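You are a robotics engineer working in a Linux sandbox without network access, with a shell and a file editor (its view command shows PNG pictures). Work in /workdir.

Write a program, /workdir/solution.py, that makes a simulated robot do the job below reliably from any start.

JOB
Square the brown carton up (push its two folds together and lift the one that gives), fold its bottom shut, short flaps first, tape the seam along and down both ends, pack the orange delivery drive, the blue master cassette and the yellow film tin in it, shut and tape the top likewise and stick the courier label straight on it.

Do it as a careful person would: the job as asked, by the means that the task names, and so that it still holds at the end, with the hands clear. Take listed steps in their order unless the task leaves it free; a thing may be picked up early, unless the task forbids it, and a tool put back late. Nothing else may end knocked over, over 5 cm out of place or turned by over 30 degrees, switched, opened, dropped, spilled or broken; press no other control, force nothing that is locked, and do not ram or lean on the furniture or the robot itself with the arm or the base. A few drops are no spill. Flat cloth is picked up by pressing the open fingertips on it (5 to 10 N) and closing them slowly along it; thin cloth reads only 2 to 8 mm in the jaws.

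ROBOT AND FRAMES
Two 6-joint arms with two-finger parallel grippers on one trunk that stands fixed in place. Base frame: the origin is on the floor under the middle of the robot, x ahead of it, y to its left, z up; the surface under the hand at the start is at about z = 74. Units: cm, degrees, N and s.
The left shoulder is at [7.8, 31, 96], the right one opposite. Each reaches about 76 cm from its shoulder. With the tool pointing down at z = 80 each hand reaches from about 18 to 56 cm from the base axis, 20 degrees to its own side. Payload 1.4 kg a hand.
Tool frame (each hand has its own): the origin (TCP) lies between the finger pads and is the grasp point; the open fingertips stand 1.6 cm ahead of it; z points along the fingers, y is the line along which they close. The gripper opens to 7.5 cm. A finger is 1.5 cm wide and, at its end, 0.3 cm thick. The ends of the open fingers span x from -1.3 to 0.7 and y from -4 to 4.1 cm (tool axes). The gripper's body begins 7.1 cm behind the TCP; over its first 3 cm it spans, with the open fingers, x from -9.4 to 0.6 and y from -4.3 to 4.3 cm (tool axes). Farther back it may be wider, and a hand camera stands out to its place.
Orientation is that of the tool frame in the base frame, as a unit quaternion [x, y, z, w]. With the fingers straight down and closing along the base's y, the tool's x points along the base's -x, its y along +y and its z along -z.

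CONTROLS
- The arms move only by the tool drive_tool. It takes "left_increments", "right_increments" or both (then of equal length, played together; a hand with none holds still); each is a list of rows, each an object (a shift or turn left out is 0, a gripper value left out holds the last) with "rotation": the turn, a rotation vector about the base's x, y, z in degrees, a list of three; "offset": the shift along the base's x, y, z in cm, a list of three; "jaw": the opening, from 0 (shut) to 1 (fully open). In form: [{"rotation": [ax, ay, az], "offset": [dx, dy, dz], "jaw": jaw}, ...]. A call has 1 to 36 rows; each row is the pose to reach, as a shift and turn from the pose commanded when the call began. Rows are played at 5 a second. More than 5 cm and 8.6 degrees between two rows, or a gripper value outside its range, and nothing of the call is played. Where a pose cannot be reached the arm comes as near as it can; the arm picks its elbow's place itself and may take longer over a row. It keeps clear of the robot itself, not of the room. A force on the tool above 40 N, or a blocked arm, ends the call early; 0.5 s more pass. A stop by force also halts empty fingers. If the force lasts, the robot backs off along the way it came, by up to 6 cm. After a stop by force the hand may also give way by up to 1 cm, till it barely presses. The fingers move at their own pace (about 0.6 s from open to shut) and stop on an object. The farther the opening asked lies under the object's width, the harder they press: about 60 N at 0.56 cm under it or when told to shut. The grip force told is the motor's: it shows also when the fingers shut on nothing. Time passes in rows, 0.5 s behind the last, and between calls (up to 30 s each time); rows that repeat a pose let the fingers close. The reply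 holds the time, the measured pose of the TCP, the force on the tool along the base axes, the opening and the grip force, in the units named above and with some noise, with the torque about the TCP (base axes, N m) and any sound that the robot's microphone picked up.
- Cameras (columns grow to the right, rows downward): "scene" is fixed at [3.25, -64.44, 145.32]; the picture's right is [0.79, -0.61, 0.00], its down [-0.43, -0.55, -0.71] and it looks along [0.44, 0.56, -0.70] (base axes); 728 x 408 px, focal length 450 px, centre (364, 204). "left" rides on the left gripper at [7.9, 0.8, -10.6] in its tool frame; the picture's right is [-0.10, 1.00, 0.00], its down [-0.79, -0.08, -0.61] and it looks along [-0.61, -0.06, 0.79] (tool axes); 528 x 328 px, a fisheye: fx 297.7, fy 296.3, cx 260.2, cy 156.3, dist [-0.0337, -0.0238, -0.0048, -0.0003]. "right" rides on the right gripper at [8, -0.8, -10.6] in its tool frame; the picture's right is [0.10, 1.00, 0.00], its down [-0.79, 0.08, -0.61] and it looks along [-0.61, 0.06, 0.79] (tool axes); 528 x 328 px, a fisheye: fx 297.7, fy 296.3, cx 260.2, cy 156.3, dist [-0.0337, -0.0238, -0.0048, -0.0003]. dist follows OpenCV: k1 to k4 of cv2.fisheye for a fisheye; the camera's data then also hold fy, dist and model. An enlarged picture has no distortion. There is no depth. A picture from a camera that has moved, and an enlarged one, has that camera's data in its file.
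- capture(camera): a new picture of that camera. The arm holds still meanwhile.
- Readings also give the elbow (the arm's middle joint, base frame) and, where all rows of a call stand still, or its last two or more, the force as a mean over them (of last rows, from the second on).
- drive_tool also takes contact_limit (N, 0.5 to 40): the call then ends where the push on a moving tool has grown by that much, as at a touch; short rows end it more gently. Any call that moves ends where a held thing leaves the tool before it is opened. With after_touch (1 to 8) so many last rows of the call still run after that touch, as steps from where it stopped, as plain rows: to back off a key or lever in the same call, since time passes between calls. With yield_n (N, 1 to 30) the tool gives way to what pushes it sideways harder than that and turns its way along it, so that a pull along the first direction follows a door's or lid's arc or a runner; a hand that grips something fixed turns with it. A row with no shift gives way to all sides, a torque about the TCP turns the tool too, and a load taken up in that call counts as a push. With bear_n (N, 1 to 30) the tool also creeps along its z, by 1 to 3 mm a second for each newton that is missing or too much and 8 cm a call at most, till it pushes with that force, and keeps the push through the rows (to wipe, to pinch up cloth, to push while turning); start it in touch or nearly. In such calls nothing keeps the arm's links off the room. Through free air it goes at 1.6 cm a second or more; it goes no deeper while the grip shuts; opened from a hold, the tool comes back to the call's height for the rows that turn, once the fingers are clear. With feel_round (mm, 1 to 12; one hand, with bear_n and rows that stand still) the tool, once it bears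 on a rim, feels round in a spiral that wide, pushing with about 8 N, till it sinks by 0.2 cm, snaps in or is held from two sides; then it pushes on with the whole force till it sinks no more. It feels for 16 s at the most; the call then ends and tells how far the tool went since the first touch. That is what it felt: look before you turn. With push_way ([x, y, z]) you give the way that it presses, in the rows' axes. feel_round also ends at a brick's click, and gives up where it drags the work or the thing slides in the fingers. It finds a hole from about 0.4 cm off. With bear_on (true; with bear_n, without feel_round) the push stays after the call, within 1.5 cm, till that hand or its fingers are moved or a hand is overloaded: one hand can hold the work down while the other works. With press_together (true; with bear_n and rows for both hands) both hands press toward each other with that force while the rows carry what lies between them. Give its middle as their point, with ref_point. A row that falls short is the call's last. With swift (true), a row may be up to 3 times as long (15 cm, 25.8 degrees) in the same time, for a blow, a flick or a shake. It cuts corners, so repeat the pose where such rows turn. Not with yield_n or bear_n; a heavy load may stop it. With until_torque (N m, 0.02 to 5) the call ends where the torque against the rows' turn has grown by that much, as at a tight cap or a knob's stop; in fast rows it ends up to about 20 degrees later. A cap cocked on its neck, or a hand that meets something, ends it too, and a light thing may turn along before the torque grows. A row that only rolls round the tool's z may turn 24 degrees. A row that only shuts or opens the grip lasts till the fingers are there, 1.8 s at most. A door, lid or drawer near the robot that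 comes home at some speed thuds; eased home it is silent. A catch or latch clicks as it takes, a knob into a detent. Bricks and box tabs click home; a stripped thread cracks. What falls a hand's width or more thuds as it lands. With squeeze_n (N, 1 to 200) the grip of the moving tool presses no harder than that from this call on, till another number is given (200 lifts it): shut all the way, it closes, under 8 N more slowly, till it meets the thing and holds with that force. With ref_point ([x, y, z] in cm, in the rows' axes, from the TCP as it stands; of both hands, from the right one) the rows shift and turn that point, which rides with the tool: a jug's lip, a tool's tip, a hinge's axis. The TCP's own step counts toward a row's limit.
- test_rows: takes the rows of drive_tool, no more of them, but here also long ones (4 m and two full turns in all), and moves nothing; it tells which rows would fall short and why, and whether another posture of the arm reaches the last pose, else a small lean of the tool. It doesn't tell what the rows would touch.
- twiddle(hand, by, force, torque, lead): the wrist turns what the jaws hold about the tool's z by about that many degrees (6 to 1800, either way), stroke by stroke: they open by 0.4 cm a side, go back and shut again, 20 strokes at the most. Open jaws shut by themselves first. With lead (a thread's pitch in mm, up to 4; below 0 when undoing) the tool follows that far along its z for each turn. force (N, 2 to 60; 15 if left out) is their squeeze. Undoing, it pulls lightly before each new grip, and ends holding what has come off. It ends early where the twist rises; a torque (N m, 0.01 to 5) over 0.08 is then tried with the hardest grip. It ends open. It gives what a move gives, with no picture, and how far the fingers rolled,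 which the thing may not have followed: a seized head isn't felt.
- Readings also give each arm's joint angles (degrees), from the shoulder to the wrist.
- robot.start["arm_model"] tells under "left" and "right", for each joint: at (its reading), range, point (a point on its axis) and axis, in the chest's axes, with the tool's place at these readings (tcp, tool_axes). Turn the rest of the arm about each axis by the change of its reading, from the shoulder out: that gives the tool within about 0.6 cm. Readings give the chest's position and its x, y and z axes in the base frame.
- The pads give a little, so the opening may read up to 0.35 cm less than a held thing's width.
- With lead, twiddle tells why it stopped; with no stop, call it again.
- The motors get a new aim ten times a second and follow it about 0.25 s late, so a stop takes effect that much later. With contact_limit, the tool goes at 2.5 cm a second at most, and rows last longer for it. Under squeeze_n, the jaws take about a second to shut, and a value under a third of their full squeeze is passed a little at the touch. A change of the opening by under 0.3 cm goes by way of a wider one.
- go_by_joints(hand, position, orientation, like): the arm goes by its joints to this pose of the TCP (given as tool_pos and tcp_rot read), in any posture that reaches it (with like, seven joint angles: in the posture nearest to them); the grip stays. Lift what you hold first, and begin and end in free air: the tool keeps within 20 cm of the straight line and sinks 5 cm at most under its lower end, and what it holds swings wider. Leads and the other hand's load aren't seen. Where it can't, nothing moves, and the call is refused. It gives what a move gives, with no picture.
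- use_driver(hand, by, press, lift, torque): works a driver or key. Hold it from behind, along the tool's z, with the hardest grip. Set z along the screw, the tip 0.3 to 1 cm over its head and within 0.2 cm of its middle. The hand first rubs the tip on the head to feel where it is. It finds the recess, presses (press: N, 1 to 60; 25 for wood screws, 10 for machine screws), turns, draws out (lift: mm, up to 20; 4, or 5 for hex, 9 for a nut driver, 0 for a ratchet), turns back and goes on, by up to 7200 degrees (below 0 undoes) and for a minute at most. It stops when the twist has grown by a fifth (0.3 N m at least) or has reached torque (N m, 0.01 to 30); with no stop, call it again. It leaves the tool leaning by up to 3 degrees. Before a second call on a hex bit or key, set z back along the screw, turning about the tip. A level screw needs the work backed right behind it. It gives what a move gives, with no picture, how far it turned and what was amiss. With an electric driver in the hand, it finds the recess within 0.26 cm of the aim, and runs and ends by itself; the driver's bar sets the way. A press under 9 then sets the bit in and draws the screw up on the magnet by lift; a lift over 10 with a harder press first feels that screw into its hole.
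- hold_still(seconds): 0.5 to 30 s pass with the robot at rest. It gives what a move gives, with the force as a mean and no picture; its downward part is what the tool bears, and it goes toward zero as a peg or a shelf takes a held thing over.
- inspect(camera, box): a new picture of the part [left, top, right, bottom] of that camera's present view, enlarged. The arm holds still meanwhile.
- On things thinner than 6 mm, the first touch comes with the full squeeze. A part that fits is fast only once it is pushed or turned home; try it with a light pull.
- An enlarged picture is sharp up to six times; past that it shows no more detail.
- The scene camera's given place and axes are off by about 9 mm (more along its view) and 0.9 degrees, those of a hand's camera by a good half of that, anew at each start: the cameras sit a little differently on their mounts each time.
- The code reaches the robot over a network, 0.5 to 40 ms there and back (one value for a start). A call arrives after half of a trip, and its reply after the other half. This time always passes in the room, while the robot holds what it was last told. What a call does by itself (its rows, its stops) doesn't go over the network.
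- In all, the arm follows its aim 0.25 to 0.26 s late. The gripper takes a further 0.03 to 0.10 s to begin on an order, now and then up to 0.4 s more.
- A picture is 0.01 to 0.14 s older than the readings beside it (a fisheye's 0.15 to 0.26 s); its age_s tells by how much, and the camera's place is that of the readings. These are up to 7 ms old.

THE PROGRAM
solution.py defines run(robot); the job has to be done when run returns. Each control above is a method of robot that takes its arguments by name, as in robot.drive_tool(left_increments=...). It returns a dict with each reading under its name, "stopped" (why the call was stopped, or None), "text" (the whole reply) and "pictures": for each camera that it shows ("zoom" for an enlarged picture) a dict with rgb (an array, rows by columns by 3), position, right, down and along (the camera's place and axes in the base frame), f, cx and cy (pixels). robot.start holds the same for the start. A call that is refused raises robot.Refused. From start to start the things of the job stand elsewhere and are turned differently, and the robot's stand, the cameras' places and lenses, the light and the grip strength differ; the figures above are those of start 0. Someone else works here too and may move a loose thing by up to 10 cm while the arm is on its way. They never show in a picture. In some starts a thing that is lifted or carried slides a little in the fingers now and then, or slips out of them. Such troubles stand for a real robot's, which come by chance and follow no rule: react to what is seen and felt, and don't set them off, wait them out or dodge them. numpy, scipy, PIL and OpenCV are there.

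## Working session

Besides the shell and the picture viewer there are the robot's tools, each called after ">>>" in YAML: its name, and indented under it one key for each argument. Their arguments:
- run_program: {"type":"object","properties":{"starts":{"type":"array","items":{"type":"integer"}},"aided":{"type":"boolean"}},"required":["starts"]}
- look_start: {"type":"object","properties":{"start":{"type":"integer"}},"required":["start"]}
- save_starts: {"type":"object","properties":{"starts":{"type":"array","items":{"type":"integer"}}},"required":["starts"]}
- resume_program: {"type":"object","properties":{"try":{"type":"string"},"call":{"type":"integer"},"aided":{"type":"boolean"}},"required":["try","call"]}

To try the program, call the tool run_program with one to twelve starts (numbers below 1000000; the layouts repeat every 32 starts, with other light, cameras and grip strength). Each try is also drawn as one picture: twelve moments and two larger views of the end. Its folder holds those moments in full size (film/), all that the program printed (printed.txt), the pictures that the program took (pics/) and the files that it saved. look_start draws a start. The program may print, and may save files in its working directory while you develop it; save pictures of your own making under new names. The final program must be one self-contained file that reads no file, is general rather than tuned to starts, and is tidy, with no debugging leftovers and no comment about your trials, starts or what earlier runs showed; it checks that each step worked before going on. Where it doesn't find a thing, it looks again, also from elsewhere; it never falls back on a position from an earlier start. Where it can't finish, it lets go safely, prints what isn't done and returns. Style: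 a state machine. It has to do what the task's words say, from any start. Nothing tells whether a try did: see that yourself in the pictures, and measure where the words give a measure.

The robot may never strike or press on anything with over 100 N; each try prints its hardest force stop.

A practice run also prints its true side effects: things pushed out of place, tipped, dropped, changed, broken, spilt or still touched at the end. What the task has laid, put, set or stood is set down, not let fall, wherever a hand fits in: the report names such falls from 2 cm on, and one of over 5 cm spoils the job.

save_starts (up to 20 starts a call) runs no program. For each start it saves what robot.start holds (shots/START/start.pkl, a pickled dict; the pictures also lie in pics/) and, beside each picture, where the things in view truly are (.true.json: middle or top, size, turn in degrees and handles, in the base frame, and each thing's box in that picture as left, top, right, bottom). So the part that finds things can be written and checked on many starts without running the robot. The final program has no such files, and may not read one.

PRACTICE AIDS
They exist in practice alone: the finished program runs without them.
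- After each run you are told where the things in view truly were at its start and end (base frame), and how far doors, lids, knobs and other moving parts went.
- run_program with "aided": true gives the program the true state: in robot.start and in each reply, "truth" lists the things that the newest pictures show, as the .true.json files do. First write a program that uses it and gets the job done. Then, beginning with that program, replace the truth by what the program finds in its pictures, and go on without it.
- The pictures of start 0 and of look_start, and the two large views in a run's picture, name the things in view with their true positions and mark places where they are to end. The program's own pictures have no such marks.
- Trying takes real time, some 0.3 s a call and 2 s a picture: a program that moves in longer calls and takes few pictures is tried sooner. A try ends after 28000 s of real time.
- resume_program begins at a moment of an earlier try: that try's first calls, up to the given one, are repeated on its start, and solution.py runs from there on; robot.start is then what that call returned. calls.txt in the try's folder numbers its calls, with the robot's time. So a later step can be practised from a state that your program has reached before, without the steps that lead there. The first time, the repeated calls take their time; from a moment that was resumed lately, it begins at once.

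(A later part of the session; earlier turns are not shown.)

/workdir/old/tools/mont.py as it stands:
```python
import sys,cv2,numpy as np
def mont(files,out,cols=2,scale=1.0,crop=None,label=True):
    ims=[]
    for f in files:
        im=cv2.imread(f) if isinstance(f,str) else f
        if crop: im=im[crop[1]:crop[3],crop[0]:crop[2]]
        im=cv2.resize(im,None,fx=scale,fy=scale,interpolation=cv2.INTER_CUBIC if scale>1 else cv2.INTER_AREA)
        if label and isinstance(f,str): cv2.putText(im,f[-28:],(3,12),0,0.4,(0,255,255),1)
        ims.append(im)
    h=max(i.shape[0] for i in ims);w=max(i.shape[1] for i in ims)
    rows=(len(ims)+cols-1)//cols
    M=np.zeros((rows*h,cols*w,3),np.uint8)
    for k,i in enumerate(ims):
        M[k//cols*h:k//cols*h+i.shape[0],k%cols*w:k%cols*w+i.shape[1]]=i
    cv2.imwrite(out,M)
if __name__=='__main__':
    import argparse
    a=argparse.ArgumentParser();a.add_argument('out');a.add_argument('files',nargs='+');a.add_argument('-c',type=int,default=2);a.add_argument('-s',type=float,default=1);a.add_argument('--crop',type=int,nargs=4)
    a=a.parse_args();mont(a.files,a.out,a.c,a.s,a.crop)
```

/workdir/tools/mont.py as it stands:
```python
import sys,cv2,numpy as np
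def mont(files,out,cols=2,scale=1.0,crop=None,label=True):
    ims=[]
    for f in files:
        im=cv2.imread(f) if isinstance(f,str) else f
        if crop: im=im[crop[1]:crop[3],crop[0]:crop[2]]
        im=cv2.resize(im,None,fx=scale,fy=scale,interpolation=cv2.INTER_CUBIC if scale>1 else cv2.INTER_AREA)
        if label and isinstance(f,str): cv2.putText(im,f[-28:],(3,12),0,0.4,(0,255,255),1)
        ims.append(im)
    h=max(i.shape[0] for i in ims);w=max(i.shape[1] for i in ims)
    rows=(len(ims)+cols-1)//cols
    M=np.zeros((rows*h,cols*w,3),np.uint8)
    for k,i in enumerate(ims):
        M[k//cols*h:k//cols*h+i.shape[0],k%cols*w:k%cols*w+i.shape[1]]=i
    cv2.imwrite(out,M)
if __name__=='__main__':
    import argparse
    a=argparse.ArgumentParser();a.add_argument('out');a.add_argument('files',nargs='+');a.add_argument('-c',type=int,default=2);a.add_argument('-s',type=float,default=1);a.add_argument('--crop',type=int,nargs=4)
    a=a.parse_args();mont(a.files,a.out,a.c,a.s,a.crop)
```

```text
truly, at the end (base frame, cm): brown carton middle [45.4, 1.5, 79.0], turned -26.0 degrees; courier label middle [43.9, -4.7, 84.0], turned -116.0 degrees; red tape gun middle [48.6, -43.5, 76.9], turned 13.0 degrees; brown carton back wall middle [40.2, -10.8, 79.0], turned to 93.0 degrees (shut 90.0, open 0.0); brown carton back top flap middle [41.6, -7.8, 83.8], turned to 90.2 degrees (shut 90.0, open 0.0); yellow t-shirt middle [52.8, 56.3, 77.2], its own corners (two of the hem, then the upper outer ends) [[50.4, 53.6, 74.1], [51.4, 59.4, 74.1], [49.9, 65.4, 74.1], [57.4, 51.6, 74.1]], the middle of its top edge [54.0, 58.0, 79.8], 20% lying open; brown carton right top flap middle [48.9, -7.8, 83.4], turned to 90.0 degrees (shut 90.0, open 0.0); brown carton back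 bottom flap middle [41.6, -7.8, 74.2], turned to 90.0 degrees (shut 90.0, open 0.0); brown carton left top flap middle [36.6, -1.6, 83.4], turned to 90.0 degrees (shut 90.0, open 0.0); brown carton right wall middle [52.0, -9.1, 79.0], turned to 87.0 degrees (shut 90.0, open 0.0); label feeder middle [62.0, 20.4, 77.7], turned -76.0 degrees; brown carton front top flap middle [43.9, -1.5, 83.8], turned to 90.3 degrees (shut 90.0, open 0.0); brown carton left wall middle [33.6, -0.3, 79.0], turned to 87.0 degrees (shut 90.0, open 0.0)
truly, parts that move: brown carton left wall turns from 90 (shut) to 0 (open) degrees: 2 at the start, 2 to 112.4 on the way, 87 at the end; brown carton front bottom flap turns from 90 (shut) to 0 (open) degrees: 0 at the start, -2.1 to 90.6 on the way, 90 at the end; brown carton left bottom flap turns from 90 (shut) to 0 (open) degrees: 0 at the start, 0 to 158.7 on the way, 90 at the end; brown carton back wall turns from 90 (shut) to 0 (open) degrees: 178 at the start, 67.6 to 178 on the way, 93 at the end; brown carton back bottom flap turns from 90 (shut) to 0 (open) degrees: 0 at the start, -3.6 to 90.6 on the way, 90 at the end; brown carton front top flap turns from 90 (shut) to 0 (open) degrees: 0 at the start, -1.3 to 90.4 on the way, 90.3 at the end; brown carton left top flap turns from 90 (shut) to 0 (open) degrees: 0 at the start, 0 to 160 on the way, 90 at the end; brown carton back top flap turns from 90 (shut) to 0 (open) degrees: 0 at the start, -1.5 to 90.4 on the way, 90.2 at the end
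```

```bash
cd /workdir; for d in runs/090_*; do echo $d $(stat -c %y $d/pics/000_scene.png | cut -c12-19) $(stat -c %y $d/film.png | cut -c12-19); done; grep -n "    def " src/f_job.py | tr -s ' ' | tr '\n' ' '; echo; sed -n '/    def run(self/,/    def turn_gun/p' src/f_job.py; sed -n '/    def clear(self/,/    def lay_out/p' src/f_job.py; python3 tools/mont.py /tmp/a.png runs/090_start317/film/0[0235]* runs/090_start317/film/11* runs/090_start322/film/0[0468]* -c 3 -s 0.8
```

```text
runs/090_start312 00:00:00 00:00:00
runs/090_start313 00:00:00 00:00:00
runs/090_start314 00:00:00 00:00:00
runs/090_start315 00:00:00 00:00:00
runs/090_start316 00:00:00 00:00:00
runs/090_start317 00:00:00 00:00:00
runs/090_start318 00:00:00 00:00:00
runs/090_start319 00:00:00 00:00:00
runs/090_start320 00:00:00 00:00:00
runs/090_start321 00:00:00 00:00:00
runs/090_start322 00:00:00 00:00:00
runs/090_start323 00:00:00 00:00:00
11: def __init__(self, arms, lid): 15: def step(self, x, z, lean, force=NOTHING): 21: def far_steps(self): 26: def near_steps(self): 31: def steadying(self, x=1, yaw=0, tilt=35): 36: def roller(self): 39: def sight(self, bare, view): 43: def across(view, image, xs, zs): 57: def roll(self, x, z, lean, push=NOTHING, slack=0.7): 73: def up_far_end(self): 89: def begin_seam(self): 96: def finish_seam(self): 104: def down_near_end(self): 133: def __init__(self, robot): 149: def run(self): 167: def recover(self): 192: def grip(self, hand, thing, width, balls, squeeze=200): 200: def let_go(self, hand, wider): 206: def leave(self, hand): 211: def put_back(self, hand): 220: def come_to(self, thing, hand, plan, opening): 233: def check_unmoved(self, hands=HANDS): 241: def survey(self): 249: def turn_gun(self): 254: def plan(yaw, nearer, aside): 262: def plan(self): 267: def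 spots(x, y, outline): 271: def taping(spot, yaw): 276: def packing(spot, yaw): 279: def squaring(spot): 291: def clear(self): 296: def lanes(order): 310: def make_handy(self, item, needed): 319: def slide_way(self, item, needed, others): 324: def crowding(points): 329: def faults(points, spare): 344: def drawing(self, thing, hand, points): 348: def plan(pitch, roll, yaw): 349: def at(point, force=NOTHING): 358: def drag(self, item, way): 368: def plan(): 371: def pinching(pitch, share): 391: def lay_out(self): 403: def frames(aside): 406: def room(aside): 420: def popping(anchor, span=33.0): 425: def step(angle, length, push, up=0.0, slid=0.0, tilt=50): 430: def arc(corners, pushes): 440: def widening(anchor, corner): 442: def step(angle, push=0.0, gap=0.0, up=0.0): 452: def pop(self, anchor): 456: def span(): 459: def from_here(): 483: def square_up(self): 488: def widen(self): 497: def check_opened(self, least): 504: def clasping(frame, corner=48.0, stagger=4.4): 506: def step(angle, gap=0.0, push=0.0, tilt=-3): 519: def stand_up(self): 532: def holding(left, pitch, tilt=65, push=4.2, press=0.0): 554: def true_up(self): 565: def push_corners(self): 573: def plan(hand, pitch, tilt, roll): 584: def facing(self, yaw, height=0.0): 589: def fold(self, steps, stops, speed, slack=3.5): 599: def spread_flaps(self): 607: def plan(pitch, tilt): 618: def short_flaps(self): 624: def plan(hand, pitch, tilt): 625: def on(angle, push=0.0, gap=0.0, lower=0.0): 650: def carry(self, *way): 652: def plan(hand, pitch, tilt): 653: def at(frame, push=4.0, gap=0.0): 665: def swing(self, place, tolerance=(2.0, 6.0), tow_from=0.0): 681: def tow(self, begin, place): 685: def plan(hand, side, back, lean, pitch, angle): 704: def on_long_flap(x, angle, gap): 710: def crease_flaps(self): 714: def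 plan(hand, folder, pitch): 717: def on(angle, gap=0.0): 735: def long_flaps(self): 741: def plan(hand, pitch, x): 742: def on(angle, gap=0.0): 754: def spread(y, z, press=0.0): 766: def slide_gun(self, goal): 775: def grasp_gun(self, hold, borne): 782: def take_gun(self): 792: def tape(self): 804: def aside(yaw, pitch): 812: def steady(**values): 822: def lay_gun_down(self): 826: def check_tape(self): 845: def feel(self, height): 847: def plan(pitch): 859: def turn_over(self): 875: def lowering(item, frame, place=None): 883: def packing_frame(self): 888: def take(self, item, grasp, *up): 894: def pick_up(self): 901: def plan(yaw, lean): 910: def put_in(self): 930: def look_inside(self): 950: def take_out(self): 964: def take_label(self): 971: def plan(pitch, tilt): 998: def offering(self, x, y, z): 1003: def stick_label(self): 1007: def right(x, z, press=0.0): 1022: def check_label(self): 1029: def tidy(self): 
    def run(self):
        again = {self.square_up: self.lay_out, self.widen: self.lay_out, self.stand_up: self.lay_out,
                 self.short_flaps: self.spread_flaps, self.long_flaps: self.crease_flaps, self.crease_flaps: self.spread_flaps,
                 self.take_gun: self.long_flaps, self.tape: self.long_flaps, self.lay_gun_down: self.check_tape,
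                 self.check_tape: self.long_flaps, self.stick_label: self.check_label,
                 **dict.fromkeys((self.pick_up, self.put_in, self.take_out), self.look_inside)}
        state, troubles = self.survey, collections.Counter()
        while state:
            try:
                state = state()
            except (Trouble, self.arms.robot.Refused) as trouble:
                print(f"{state.__name__}: {trouble}")
                troubles[state] += 1
                if not self.recover() or troubles[state] > 5:
                    print(f"Not done: {state.__name__} and the steps after it.")
                    return
                state = again.get(state, state)

    def recover(self):
        """Put down what the hands hold, take them away and look at the carton; tells whether that went well."""
        arms, pilot = self.arms, self.pilot
        for _ in range(3):
            try:
                for hand in HANDS[::-1]:
                    pose, empty = arms.pose(hand), not len(pilot.cargo[hand])
                    arms.move({hand: pose}, jaws={hand: min(arms.width(hand) + 1.5, OPENING)} if empty else {})
                    rise, highest = (3.5, 25) if empty else (8.0, 41)
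                    for _ in range(6):
                        if arms.pose(hand).p[2] < np.clip(pose.p[2] + rise, TABLE + 19, TABLE + highest):
                            joints = pilot.bent(hand, arms.pose(hand).shifted(3 * Z - pose.R[:, 2]))
                            arms.move({hand: arms.model[hand].chain(joints)[0]}, speed=8)
                for hand in list(self.held):
                    self.put_back(hand)
                pilot.park()
                if not self.carton.taped:
                    self.carton.long = min(self.carton.long, Carton.SPRUNG)
                if self.gun_home:
                    self.eyes.locate(self.carton)
                return True
            except (Trouble, arms.robot.Refused) as trouble:
                print(f"recover: {trouble}")
        return False

    def grip(self, hand, thing, width, balls, squeeze=200):
        """Shut the fingers on a thing; `balls` fill it, in the tool frame."""
        self.arms.move(jaws={hand: 0}, squeeze_n=squeeze)
        if abs(self.arms.width(hand) - width) > 0.7:
            raise Trouble(f"the {thing.name} is not in the fingers")
        self.held[hand], self.pilot.cargo[hand] = (thing, self.arms.aim[hand]), np.array(balls)
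        self.pilot.things.remove(thing)

    def let_go(self, hand, wider):
        self.arms.load[hand], self.pilot.cargo[hand] = (0.0, NOTHING), np.empty((0, 4))
        self.arms.move({hand: self.arms.aim[hand]})
        self.arms.move(jaws={hand: min(self.arms.width(hand) + wider, OPENING)}, squeeze_n=200)
        self.pilot.things.append(self.held.pop(hand)[0])

    def leave(self, hand):
        """Let go of a thing on the table and lift the hand off it."""
        self.let_go(hand, 2.8)
        self.arms.move({hand: self.arms.aim[hand].shifted(7 * Z)})

    def put_back(self, hand):
        """Lay what a hand holds where it was taken, unless it has slipped out."""
        _, hold = self.held[hand]
        if self.arms.width(hand) > 1:
            self.pilot.park(OTHER[hand])
            self.pilot.go({hand: hold.shifted(7 * Z)})
            self.arms.move({hand: hold}, speed=6)
        self.leave(hand)

    def come_to(self, thing, hand, plan, opening):
        """Go to the first of the steps that plan() gives and look again from there; returns the steps planned anew."""
        for _ in range(4):
            self.pilot.go(plan()[0], {hand: opening})
            before, grazing = thing.frame.p, self.arms.aim[hand].R[2, 2] > -0.75
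            if grazing or not self.eyes.measure(thing, self.eyes.look([hand])):
                self.eyes.locate(thing, [hand])
            if np.linalg.norm(thing.frame.p - before) < 1.5:
                steps = plan()
                self.pilot.go(steps[0], {hand: opening})
                return steps
        raise Trouble(f"the {thing.name} does not stay in its place")

    def check_unmoved(self, hands=HANDS):
        before = self.carton.frame.p
        self.eyes.locate(self.carton, hands)
        if math.dist(self.carton.frame.p, before) > 2.2:
            raise Trouble("the carton has been moved")

    # ---- looking round and making room

    def survey(self):
        self.eyes.survey(self.carton, [self.gun, self.feeder, *self.items])
        self.eyes.locate(self.gun, ["right"])
        for thing in (self.feeder, *self.items):
            self.eyes.locate(thing, ["left"])
        self.gun_home = self.gun.frame
        return self.turn_gun

    def turn_gun(self):
    def clear(self):
        """Slide the things to pack out of the carton's way, to where the left hand reaches them well."""
        needed = [self.flat_place @ slab((-12, 12), (-24, 11), (0, 9)), self.flat_place @ slab((-2, 10), (10, 23), (0, 9)),
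                  self.tape_place @ drum(0, 0, 14.5, (0, 9)), self.pack_place @ drum(0, 0, 17, (0, 9))]

        def lanes(order):
            """The cost of sliding the things, the first of them last; and the room that each has to leave to those after it."""
            total, rooms = 0.0, [needed]
            for count, item in enumerate(order):
                cost, way = self.slide_way(item, rooms[-1], order[:count])
                ends = [point + drum(0, 0, item.radius + 0.5, (0, 9))[::2] for point in way]
                total, rooms = total + cost, rooms + [rooms[-1] + [np.vstack(ends[:2]), np.vstack(ends[1:])]]
            return total, list(zip(order, rooms))

        _, slides = min(map(lanes, itertools.permutations(self.items)), key=lambda option: option[0])
        for item, room in reversed(slides):
            self.make_handy(item, room)
        return self.lay_out

    def make_handy(self, item, needed):
        for tries in range(6):
            _, way = self.slide_way(item, needed, [other for other in self.unpacked if other is not item])
            if np.linalg.norm(way[-1] - way[0]) < 2.0 + tries:
                return
            self.drag(item, way)
            self.eyes.locate(item, ["left"])
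        raise Trouble(f"the {item.name} could not be slid within reach")

    def slide_way(self, item, needed, others):
        """A way with one turn to a handy place outside the needed room, clear of what else lies on the table; and its cost."""
        begin, needed, feeder = item.frame.p, Solids(needed), Solids(self.feeder.parts())
        neighbours, carton = Solids([other.parts()[0] for other in others]), Solids(self.carton.parts())

        def crowding(points):
            return [item.radius + 1 - feeder.distance(points + Z), item.radius + 1 - neighbours.distance(points + Z),
                    max(item.radius, 4) + 1.5 - self.eyes.bare_table(points),
                    max(29, self.eyes.front + item.radius - 1) - points[..., 0]]

        def faults(points, spare):
            lacks = crowding(points) + [item.radius - needed.distance(points + Z), self.pilot.reach("left", points) - 46]
            return 8 * (np.maximum(np.add(lacks, spare), 0) ** 2).sum(0)

        if faults(begin, 0.0) == 0:
            return 0.0, [begin] * 3
        grid = slab(range(22, 75), range(-20, 48), [TABLE])
        goal = grid[np.argmin(faults(grid, 1.5) + np.linalg.norm(grid - begin, axis=1))]
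        turns, costs = grid[::3], 10 + faults(goal, 1.5)
        for end in (begin, goal):
            points = end + np.linspace(0, 1, 12)[:, None, None] * (turns - end)
            lacks = np.maximum(crowding(points) + [item.radius - carton.distance(points + 0.5 * Z)], 0)
            costs = costs + np.linalg.norm(turns - end, axis=1) * (1 + np.tensordot((3, 1, 1, 1, 1), lacks ** 2, 1).mean(0))
        return costs.min(), [begin, turns[costs.argmin()], goal]

    def drawing(self, thing, hand, points):
        """Steps that press a fingertip on a thing at the first point and draw it through the others."""
        pilot = self.pilot

        def plan(pitch, roll, yaw):
            def at(point, force=NOTHING):
                lean = np.interp(pilot.reach(hand, point), (25, 45, 56, 62), (8, 22, 25, 35)) + pitch
                return {hand: finger(hand, point, lean, 0, force, pilot.outward(hand, point) + yaw, roll)}

            pulls = [at(b, 3 * unit(b - a + 1e-6) - 5 * Z) for a, b in zip(points, points[1:])]
            return [at(points[0] + 3.5 * Z), at(points[0], -5 * Z), *pulls, at(points[-1]), at(points[-1] + 4 * Z)]

        return pilot.steps(plan, pilot.solids(thing), pitch=(0, -8, 5, -16), roll=(0, -25, 25), yaw=(0, 20, -20))

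    def drag(self, item, way):
        """Draw a thing over the table with a fingertip on its middle, or, from far off, between the fingers."""
        arms, pilot = self.arms, self.pilot
        way = np.vstack([np.linspace(a, b, 8)[:-1] for a, b in zip(way, way[1:])] + way[-1:])
        hand = "right" if pilot.reach("left", way[0]) > max(pilot.reach("right", way[0]), 62) else "left"
        askew = 0 if item.round else wrap(item.values[2] - pilot.outward(hand, way[0]), 180)
        pinch = pilot.reach(hand, way[0]) > 63 and abs(askew) < 50
        if pinch or hand == "right":
            way = way[:np.argmax(pilot.reach("left", way) < 58) + 1]

        def plan():
            points = way + np.outer(np.linspace(1, 0, len(way)), item.frame.p - way[0])

            def pinching(pitch, share):
                yaw = pilot.outward(hand, points[0]) + share * askew
                grip = 1.6 * Z + (3.8 - item.length / 2) * spoke(yaw)
                return [{hand: finger(hand, point + grip, pitch, yaw=yaw)} for point in (points[0] + 4 * Z, *points, points[-1] + 5 * Z)]

            if pinch:
                return pilot.steps(pinching, pilot.solids(item), pitch=(42, 46, 50, 53), share=(1.0, 0.7))
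            return self.drawing(item, hand, points + (item.height - 0.1) * Z)

        pilot.park(OTHER[hand])
        _, touch, *pulls, away = self.come_to(item, hand, plan, OPENING * pinch)
        if np.linalg.norm(item.frame.p - way[0]) > 3:
            return
        arms.move(touch, speed=5)
        arms.move(jaws={hand: 0})
        arms.move(*pulls, speed=5 if pinch else 9)
        arms.move(jaws={hand: OPENING * pinch})
        arms.move(away)
        item.values[:2] = way[-1, :2]

    def lay_out(self):
```

View /tmp/a.png

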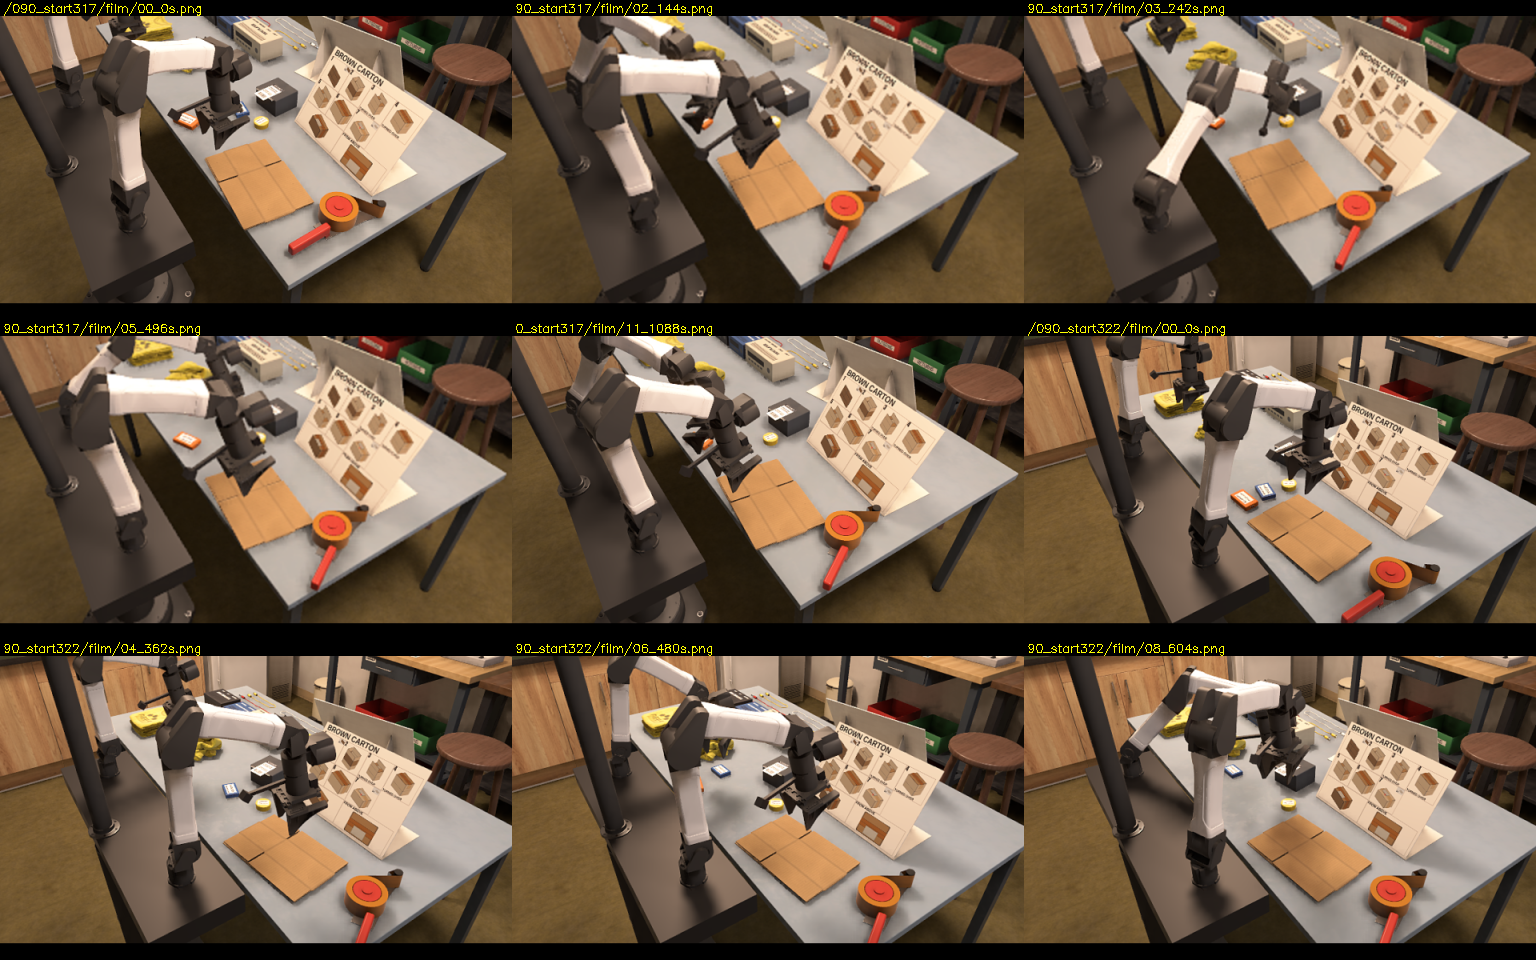

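View /workdir/runs/090_start320/film.png

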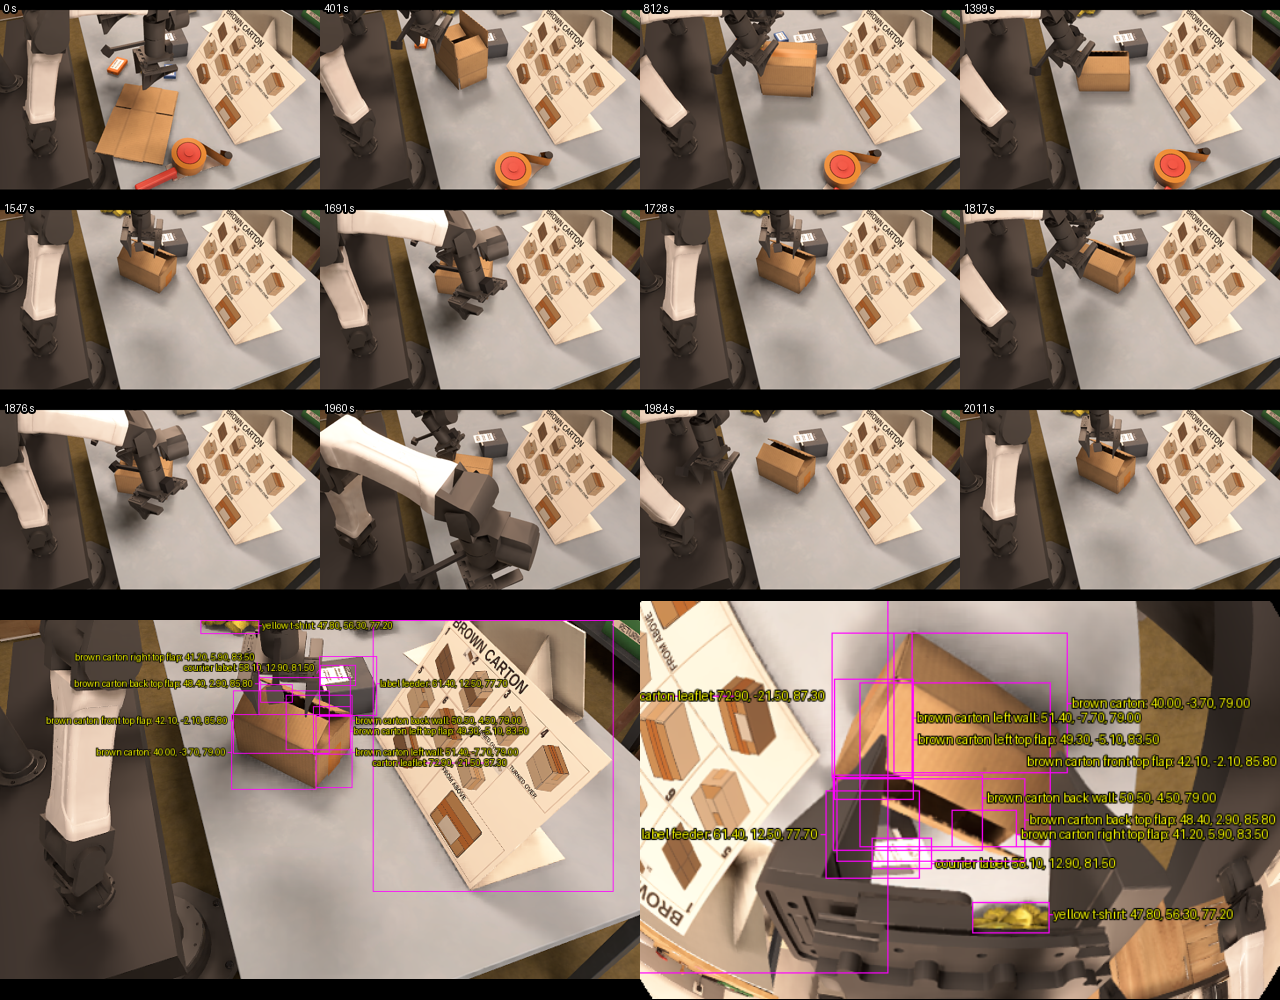

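```bash
cd /workdir; grep -n "passed its limit\|left the tool" runs/090_start3{17,22,20}/calls.txt | cut -c1-160; echo; sed -n 1,3p runs/090_start317/calls.txt | cut -c1-300; for s in 317 322; do echo $s; ls runs/090_start$s/pics/*.png | sed 's/.*\///;s/.png//' | sort -n | sed -n 18,75p | tr '\n' ' '; echo; done; sed -n 8,131p src/f_job.py; sed -n '/    def slide_gun/,/    def check_tape/p' src/f_job.py; ls tools exp
```

```text
1 1.7 s drive_tool
2 3.0 s drive_tool
3 4.0 s hold_still
317
044_right 048_right 052_left 055_left 059_left 062_left 066_right 078_right 083_left 093_left 098_right 111_left 114_left 116_scene 121_right 145_left 146_right 148_scene 152_right 164_left 167_left 169_scene 173_right 185_left 188_left 190_scene 194_right 205_left 209_left 211_scene 214_left 216_scene 221_right 232_left 236_left 238_scene 242_right 253_left 256_left 258_scene 263_right 274_left 277_left 279_scene 291_left 292_right 294_scene 299_right 310_left 313_left 315_scene 320_right 331_left 334_left 336_scene 341_right 352_left 355_left 
322
041_right 045_right 049_left 052_left 056_left 059_left 063_right 075_right 080_left 090_left 094_left 104_left 108_left 132_left 133_right 136_scene 140_left 150_left 154_left 164_left 167_left 169_scene 172_left 174_scene 178_left 179_right 181_scene 185_left 186_right 189_left 191_scene 195_left 205_left 208_left 210_scene 213_left 215_scene 219_left 220_right 222_scene 226_left 227_right 230_left 232_scene 236_left 246_left 249_left 251_scene 254_left 256_scene 260_left 261_right 263_scene 267_left 268_right 271_left 273_scene 277_left 
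    DRIFT = 0.04  # the laden wrist lets the roller drift left by that much for each cm that it comes nearer
    ROLLER = Gun.TAPING_HOLD.inv() @ Gun.ROLLER

    def __init__(self, arms, lid):
        self.arms, self.lid, self.trim = arms, lid, NOTHING
        self.low = -5.1 if lid.p[2] > TABLE + 13 else -4.1  # the top's tape ends where the bottom's does

    def step(self, x, z, lean, force=NOTHING):
        """The step that has the roller at x and z on the seam and the handle leaning back."""
        c, s, _ = spoke(lean)
        axes = np.array([(s, 0, -c), (c, 0, s), (0, -1, 0)]).T @ Gun.TAPING_HOLD.R
        return {"right": self.lid @ placing(self.ROLLER, (x, self.DRIFT * x, z), axes, force)}

    def far_steps(self):
        end = self.END
        return [self.step(10, 5.5, 20), self.step(8.5, 2.8, 8), self.step(end + 2.9, 2.2, 18), self.step(end + 2.9, self.low, 5),
                self.step(end, -1, 5, -self.PUSH * X)]

    def near_steps(self):
        end, push = -self.END, self.PUSH * X
        return [self.step(-9, 1.3, 50, -6 * Z), self.step(end - 1.6, -1, 56), self.step(end, -1, 56, push),
                self.step(end, self.low, 56, push), self.step(end - 4.5, -4, 33)]

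    def steadying(self, x=1, yaw=0, tilt=35):
        """Steps that press the left fingertips on the lid, out of the other arm's way."""
        return within(self.lid, *({"left": finger("left", (x, y, z), 25, tilt, -press * Z, yaw)}
                                  for y, z, press in ((5, 4, 0), (3, 0.4, 0), (3, 0.4, 21))))

    def roller(self):
        return self.lid.inv() @ (self.arms.pose("right") @ self.ROLLER)

    def sight(self, bare, view):
        """Allow for how far off the seam the roller shows in the left hand's view; `bare` is that view without the gun."""
        ys, (x, y, z) = np.arange(-70, 71) / 10, self.roller()

        def across(view, image, xs, zs):
            return view.sample(self.lid @ slab(xs, zs, ys).reshape(-1, len(ys), 3)[..., (0, 2, 1)], image.astype(np.float32))

        light = np.log(across(bare, bare.light * bare.seen, range(-1, 4), [0]).mean(0) + 0.01)
        dip = (np.minimum(np.roll(light, 4), np.roll(light, -4)) - light) * (np.abs(ys) < 2.5)
        changed = ramp(np.abs(np.log((view.smooth + 9) / (bare.smooth + 9))).max(-1), 0.2, 0.4)
        tape = ramp(view.strength, 0.3, 0.5) * (1 + changed) - 1
        band = across(view, tape * view.seen, [x - 1.2], z - np.linspace(0.4, 1.8, 6)).mean(0)
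        match = np.convolve(band, np.ones(49) / 49, "same")
        if match.max() < 0.3:
            raise Trouble("the tape gun's roller does not show over the seam")
        seam, trust = (ys[dip.argmax()], min(match.max() / 0.65, 1) ** 2) if dip.max() > 0.06 else (0.0, 0.5)
        self.lid = self.lid @ Pose(max(trust, 0.5) * (seam + y - ys[match > match.max() - 0.01].mean()) * Y)

    def roll(self, x, z, lean, push=NOTHING, slack=0.7):
        """Take the roller to a place, trimming the force on the axes that it is free on; tells if tape was heard to unwind."""
        arms, free, calls = self.arms, push == 0, len(self.arms.heard)
        limit = vec(3.0, 1.0 if push.any() else 2.0, 3.0)
        for _ in range(4):
            arms.move(self.step(x, z, lean, push + self.trim * free), speed=5, spin=25)
            miss = ((x, self.DRIFT * x, z) - self.roller()) * free
            give = arms.model["right"].give(arms.joints("right"), self.ROLLER) @ self.lid.R
            compliance = np.radians(give.T @ (give * ArmModel.STIFFNESS[:, None]))
            self.trim = np.clip((self.trim + np.linalg.solve(compliance, miss)) * free, -limit, limit)
            if np.abs(miss[::2] if push.any() else miss).max() < slack:
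                break
        if np.abs(miss[::2]).max() > 4.5:
            raise Trouble("the tape gun is held up")
        return "rip" in " ".join(arms.heard[calls:])

    def up_far_end(self):
        """Tells whether the tape was heard to take."""
        end = self.END
        self.arms.move(self.far_steps()[2], speed=8)
        self.roll(end + 2.4, self.low, 5, slack=0.4)
        self.roll(end, self.low, 5, -1.5 * X, 0.45)
        self.lid = self.lid @ Pose(np.clip(self.roller()[0] - end, -1.5, 1.5) * X)
        unwound = [self.roll(end, z, 5, -self.PUSH * X) for z in np.linspace(self.low, -2.2, 4)]
        unwound += [any(self.roll(end, z, 5, -self.PUSH * X) for z in (-1.3, -0.9, -0.5))]
        self.roll(end, -0.4, 5, -2.5 * X)
        self.roll(end, 0.2, 5, -1.2 * X)
        self.roll(end - 1.0, 1.9, 7)
        self.roll(9.2, 1.9, 7, slack=0.5)
        self.roll(9.2, 1.4, 8, -3 * Z)
        return sum(unwound) > 1

    def begin_seam(self):
        """Roll toward the left hand, as far as it takes for the tape to hold the flaps."""
        unwound = [self.roll(x, 1.5, 9, -self.PUSH * Z) for x in (9.0, 7.7, 6.3)]
        unwound += [any(self.roll(x, 1.5, 10, -self.PUSH * Z) for x in (5.0, 4.3, 3.7))]
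        if not any(unwound):
            raise Trouble("the tape did not take on the flaps")

    def finish_seam(self):
        for x in np.linspace(3.4, -9.2, 8):
            lean = np.interp(x, (-9, -5, 1, 9), (50, 34, 18, 8))
            self.roll(x, 1.5, lean, -self.PUSH * Z)
            if abs(self.roller()[1] - self.DRIFT * x) > 0.8:  # the roller has strayed, and cannot slip back while it presses
                self.roll(x, 1.7, lean)
                self.roll(x, 1.5, lean, -self.PUSH * Z)

    def down_near_end(self):
        """The gun's cheek catches on the wall's edge, so the roller hops over it. Then the gun tips till its blade cuts."""
        arms, end, push = self.arms, -self.END, self.PUSH * X
        self.roll(-10, 1.8, 54, -Z, 1.5)
        self.roll(end - 1.4, 1.3, 56, slack=1.0)
        unwound, wall = [], end
        for z in (-0.8, -1.2, *np.linspace(-2.6, -5.6, 6)):
            if z > -2 and any(unwound):
                continue
            if z > -3 or self.roller()[2] > z + 1.7:
                self.trim, out = NOTHING, wall - (1.2 if z > -3 else 1.6)
                self.roll(out, self.roller()[2], 56, slack=3.0)
                self.roll(out, z, 56, slack=0.5)
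                unwound += [self.roll(end, z, 56, 0.3 * push, 2.0)]
                wall = np.clip(self.roller()[0], end - 1.5, wall)
            unwound += [self.roll(end, z, 56, push, 2.0 if z > -2 else 1.0)]
            if self.roller()[2] < (self.low + 0.2 if sum(unwound) > 2 else -4.9):
                break
        for lean in (48, 42, 37, 32):
            calls = len(arms.heard)
            self.roll(end, self.low + 0.5, lean, 4 * X, 3.0)
            if " ".join(arms.heard[calls:]).strip().endswith("snap"):
                break
        arms.move(self.near_steps()[-1], speed=6)


class Job:
    """The state machine. Each state does one step, checks it, and returns the state to go on with."""
    def slide_gun(self, goal):
        """Slide the gun round over the table by its handle."""
        gun, hold = self.gun, Gun.SLIDING_HOLD
        self.grasp_gun(hold, 3.0)
        self.arms.move(*({"right": gun.frame.toward(goal, share) @ hold} for share in np.linspace(0, 1, 6)))
        gun.values[:] = *goal.p[:2], heading(goal.R[:, 0])
        self.leave("right")
        self.eyes.locate(gun, ["right"])

    def grasp_gun(self, hold, borne):
        gun, to_tool = self.gun, hold.inv()
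        _, grasp = self.come_to(gun, "right", lambda: within(gun.frame, {"right": hold.shifted(9 * Z)}, {"right": hold}), 6)
        self.arms.move(grasp, speed=8)
        self.grip("right", gun, 2.2, np.column_stack([to_tool @ [(0, 0, 2.9), Gun.ROLLER, (-17.5, -2.5, 2.9)], (6.0, 3.0, 2.0)]))
        self.arms.load["right"] = (borne, to_tool @ Gun.MIDDLE)

    def take_gun(self):
        """Take the gun with the camera on the roller's side."""
        arms = self.arms
        self.eyes.locate(self.gun, ["right"])
        self.turn_gun()
        self.grasp_gun(Gun.TAPING_HOLD, Gun.WEIGHT)
        hold = arms.aim["right"]
        arms.move({"right": hold.shifted(Z)}, {"right": hold.shifted(9 * Z)}, speed=8)
        return self.tape

    def tape(self):
        """Roll tape up the far end, along the seam and down the near end, and tip the gun to cut it."""
        carton, arms, pilot = self.carton, self.arms, self.pilot
        lid = self.facing(0, carton.lid)
        taper, bare = Taper(arms, lid), self.eyes.look(["left"])
        pilot.go(taper.far_steps()[0])
        arms.move(taper.far_steps()[1], speed=6)
        taper.sight(*bare, *self.eyes.look(["left"]))
        self.far_end_heard = taper.up_far_end()
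        taper.begin_seam()
        carton.taped = True

        def aside(yaw, pitch):
            return within(lid, {"left": finger("left", (0, 17, 7), pitch, 0, yaw=yaw)})

        off_seam = (((-5, 0, 0.5), 33), ((-6, 2, 3), 40), ((-6, 9, 3), 40))
        arms.move(*within(lid, *({"left": finger("left", at, pitch)} for at, pitch in off_seam)), speed=8)
        arms.move(*pilot.steps(aside, pilot.solids(), yaw=(-30, -15, 0), pitch=(35, 45)))
        taper.finish_seam()

        def steady(**values):
            return [{**left, **right} for right in [{}] + taper.near_steps() for left in taper.steadying(**values)]

        steadying = pilot.steps(steady, x=(1, 3, -1, 5), yaw=(0, -20, 20), tilt=(35, 28, 42))[:3]
        pilot.go(steadying[0], {"left": 0})
        arms.move(*steadying[1:], speed=6)
        taper.down_near_end()
        arms.move(*steadying[::-1], speed=10)
        return self.lay_gun_down

    def lay_gun_down(self):
        self.put_back("right")
        return self.check_tape

    def check_tape(self):
exp:
a1.py
a2.py
a3.py
a4.py
p1.py
p2.py
r1.py
r10.py
r2.py
r3.py
r4.py
r5.py
r6.py
r9.py
s1.py
tp.py
v1.py
x.py

tools:
build.py
cl.py
cload.py
cset.py
ctest.py
dr.py
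ed.py
evalbox.py
fdset.py
fdtest.py
final.py
itcmp.py
itemset.py
itemtest.py
jt.py
jump.py
jumps.py
kin.py
last.sh
layouts.json
lib.py
lint.py
logs.sh
mh.py
mont.py
ne.py
overtest.py
plan.py
play.py
pp.py
pv.py
r5.sh
r6.sh
r7.sh
r8.sh
r9.sh
replica.py
rrun.py
sf.py
side.py
su.py
sum.py
svt.py
tp.py
tr.py
tv.py
```

```bash
cd /workdir; P=runs/090_start317/pics; Q=runs/090_start322/pics; python3 tools/mont.py /tmp/a.png $P/098_right.png $P/111_left.png $P/114_left.png $P/121_right.png $P/152_right.png $P/173_right.png $Q/094_left.png $Q/108_left.png $Q/132_left.png $Q/140_left.png $Q/154_left.png $Q/164_left.png -c 3 -s 1; sed -n 95,125p runs/090_start317/calls.txt | tr '\n' '|'; echo;  sed -n 104,165p runs/090_start322/calls.txt | tr '\n' '|'; echo; cat tools/rrun.py | head -50; sed -n '/    def steps(self/,/    def park/p' src/*.py | head -90; nproc
```

```text
95 115.3 s hold_still|96 115.3 s capture|97 116.3 s hold_still|98 116.3 s capture|99 118.8 s drive_tool|100 121.7 s drive_tool|101 122.7 s hold_still|102 122.7 s capture|103 123.7 s drive_tool|104 125.0 s drive_tool|105 125.7 s drive_tool|106 126.9 s drive_tool|107 128.1 s drive_tool|108 129.2 s drive_tool|109 130.3 s drive_tool|110 131.4 s drive_tool|111 132.3 s drive_tool|112 133.6 s drive_tool|113 134.7 s drive_tool|114 135.4 s drive_tool|115 136.5 s drive_tool|116 137.2 s go_by_joints|117 137.9 s go_by_joints|118 138.7 s drive_tool|119 141.2 s drive_tool|120 144.5 s drive_tool|121 145.6 s drive_tool|122 146.6 s hold_still|123 146.6 s capture|124 146.6 s capture|125 147.7 s hold_still|
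104 114.7 s drive_tool|105 115.8 s drive_tool|106 117.0 s drive_tool|107 117.8 s go_by_joints|108 118.5 s go_by_joints|109 121.0 s drive_tool|110 121.7 s drive_tool|111 124.9 s drive_tool|112 126.0 s drive_tool|113 127.0 s hold_still|114 127.1 s capture|115 127.1 s capture|116 128.2 s hold_still|117 128.2 s capture|118 130.3 s drive_tool|119 132.5 s drive_tool|120 133.5 s hold_still|121 133.5 s capture|122 134.6 s drive_tool|123 135.9 s drive_tool|124 136.7 s drive_tool|125 137.8 s drive_tool|126 138.6 s drive_tool|127 139.5 s drive_tool|128 140.9 s drive_tool|129 141.9 s hold_still|130 142.0 s capture|131 145.0 s drive_tool|132 146.0 s hold_still|133 146.0 s capture|134 146.9 s drive_tool|135 148.2 s drive_tool|136 149.0 s drive_tool|137 153.2 s drive_tool|138 153.9 s drive_tool|139 154.8 s drive_tool|140 155.8 s drive_tool|141 156.8 s hold_still|142 156.9 s capture|143 158.6 s drive_tool|144 159.6 s hold_still|145 159.6 s capture|146 160.7 s hold_still|147 160.7 s capture|148 163.9 s drive_tool|149 165.0 s hold_still|150 165.0 s capture|151 166.1 s hold_still|152 166.1 s capture|153 168.8 s drive_tool|154 169.7 s drive_tool|155 170.7 s hold_still|156 170.8 s capture|157 170.8 s capture|158 171.9 s hold_still|159 171.9 s capture|160 173.3 s drive_tool|161 174.8 s drive_tool|162 175.9 s hold_still|163 175.9 s capture|164 176.0 s capture|165 178.2 s drive_tool|
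# rrun.py exp.py start[:seed[:err]] ... [-q] [k=v]
import sys; exec(open('/workdir/tools/replica.py').read())
os.chdir('/workdir/tmp'); quiet='-q' in sys.argv; PAR={a.split('=')[0]:float(a.split('=')[1]) for a in sys.argv if '=' in a and a[0]!='-'}; OPT={a[1:].split('=')[0]:a.split('=')[1] for a in sys.argv if '=' in a and a[0]=='-'}
OUT=[]
def log(*a): OUT.append(' '.join(str(x) for x in a))
def snap(s,c,cm=22,az=-150,el=25):
    if not quiet: s._r.view(c,az,el,span=cm*1.2)
RESUME=None; REPLICA=True
exec(compile(open('/workdir/'+sys.argv[1]).read(),sys.argv[1],'exec'))
def one(a):
    OUT.clear(); v=a.split(':'); R=Replica(int(v[0]),int(v[1]) if len(v)>1 else 0,float(v[2]) if len(v)>2 else float(len(v)>1),**PAR)
    s=Spy(R)
    try: main(s)
    except Exception as e:
        import traceback; log('!',repr(e),['%s:%d'%(f.name,f.lineno) for f in traceback.extract_tb(sys.exc_info()[2])[3:]])
    if R.frames: mont(R.frames,'/workdir/tmp/a.png',cols=min(4,len(R.frames)))
    return '\n'.join(['== %s %s'%(a,' '.join('%s %.3g'%kv for kv in R.P.items()))]+OUT) if not quiet else a+' '+' ; '.join(l.strip() for l in OUT if l.startswith('!') or 'stopped' in l or ('-h' in sys.argv and 'HIT' in l) or 'ROOM' in l)
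import multiprocessing as mp
with mp.Pool(2) as p:
    for o in p.imap(one,[a for a in sys.argv[2:] if a[0].isdigit()]): print(o,flush=True)
    def steps(self, plan, *rooms, **ranges):
        """The steps of the plan with the values that choose() picks."""
        return plan(**self.choose(plan, *rooms, **ranges)[0])

    def pair(self, plan, *rooms, **ranges):
        """Steps for both hands together, each with the values that suit it."""
        return together(*(self.steps(plan, *rooms, hand=[hand], **ranges) for hand in HANDS))

    def bent(self, hand, pose):
        """Joint angles for a pose, with the hand drawn toward the shoulder as far as it takes to keep the elbow bent."""
        joints = self.arms.model[hand].solve(pose, 6.0)[0]
        return joints + max(self.ELBOW + 8 - joints[2], 0) * vec(0, -0.5, 1, -0.5, 0, 0)

    def way(self, hand, places, goal, opening):
        """Poses from a hand's place to the goal that keep clear of the things and the other arm; and the room lacking."""
        arms, model, other = self.arms, self.arms.model[hand], OTHER[hand]
        begin, avoid = places[hand].shifted(NOTHING), self.solids()
        beside = self.balls(other, arms.model[other].solve(places[other])[0], arms.width(other))

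        def room(pose):
            return self.margin({hand: pose}, avoid, opening, {other: beside})

        def ladder(pose):
            return np.array([model.solve(pose)[0]] + [self.bent(hand, pose.shifted(3 * k * Z)) for k in range(1, 10)])

        ends = [(pose.p, room(pose) - 0.3) for pose in (begin, goal)]
        ups, downs, rise = ladder(begin), ladder(goal), round((goal.p[2] - begin.p[2]) / 3)
        routes = []
        for up, down in {(0, 0), (1, 1), (3, 0), (0, 3), *((k + max(rise, 0), k + max(-rise, 0)) for k in (0, 1, 2, 4, 6))}:
            first, last = ups[:up + 1], downs[:down + 1][::-1]
            for shoulder, elbow in ((0, 0), (-15, 0), (-25, 22)):
                middle = (first[-1] + last[0]) / 2 + (0, shoulder, elbow, 0, 0, 0)
                routes.append(np.vstack([first, middle, last]))
        best = (math.inf, None, None)
        for knots in sorted(routes, key=lambda knots: np.abs(np.diff(knots, axis=0)).max(1).sum()):
            legs = np.abs(np.diff(knots, axis=0)).max(1)
            cost, poses = 0.01 * legs.sum(), []
            for joints in np.vstack([np.linspace(a, b, int(leg / 5) + 2)[1:] for a, b, leg in zip(knots, knots[1:], legs)]):
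                if cost >= best[0]:
                    break
                poses.append(model.chain(joints)[0])
                wanted = min(2.0, *(least + 0.3 * np.linalg.norm(poses[-1].p - end) for end, least in ends))
                cost += max(0.0, wanted - room(poses[-1])) ** 2
            if cost < best[0]:
                best = (cost, poses[:-1] + [goal], cost - 0.01 * legs.sum())
        return best[1], best[2] + max(0.0, -self.apart(self.balls(hand, downs[0], opening), beside)) ** 2

    def go(self, step, jaws=None, speed=22.0):
        """Take the hands to a step through free air, one after the other; an idle hand makes way if it has to."""
        arms, jaws = self.arms, jaws or {}
        for hand in step:
            arms.anchor(hand)
        orders = [list(order) for order in itertools.permutations(step.items())]
        orders += [[(other, self.parked(other)), *order] for order in orders for other in [OTHER[order[0][0]]]
                   if not self.busy(other)]
        best = (math.inf, None)
        for order in orders:
            places, legs, lack = dict(arms.aim), [], 0.0
            for hand, goal in order:
                if hand in jaws or (places[hand].gap(goal) > (0.1, 0.5)).any():
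                    poses, lacking = self.way(hand, places, goal, max(arms.width(hand), jaws.get(hand, 0)))
                    places[hand], lack = goal, lack + lacking
                    legs.append((hand, poses))
            best = min(best, (lack, legs), key=lambda option: option[0])
            if lack < 0.5:
                break
        for hand, poses in best[1]:
            arms.move(*({hand: pose} for pose in poses), speed=speed, spin=41, stride=10.5, jaws={hand: jaws[hand]} if hand in jaws else {})

    @staticmethod
    def parked(hand):
2
```

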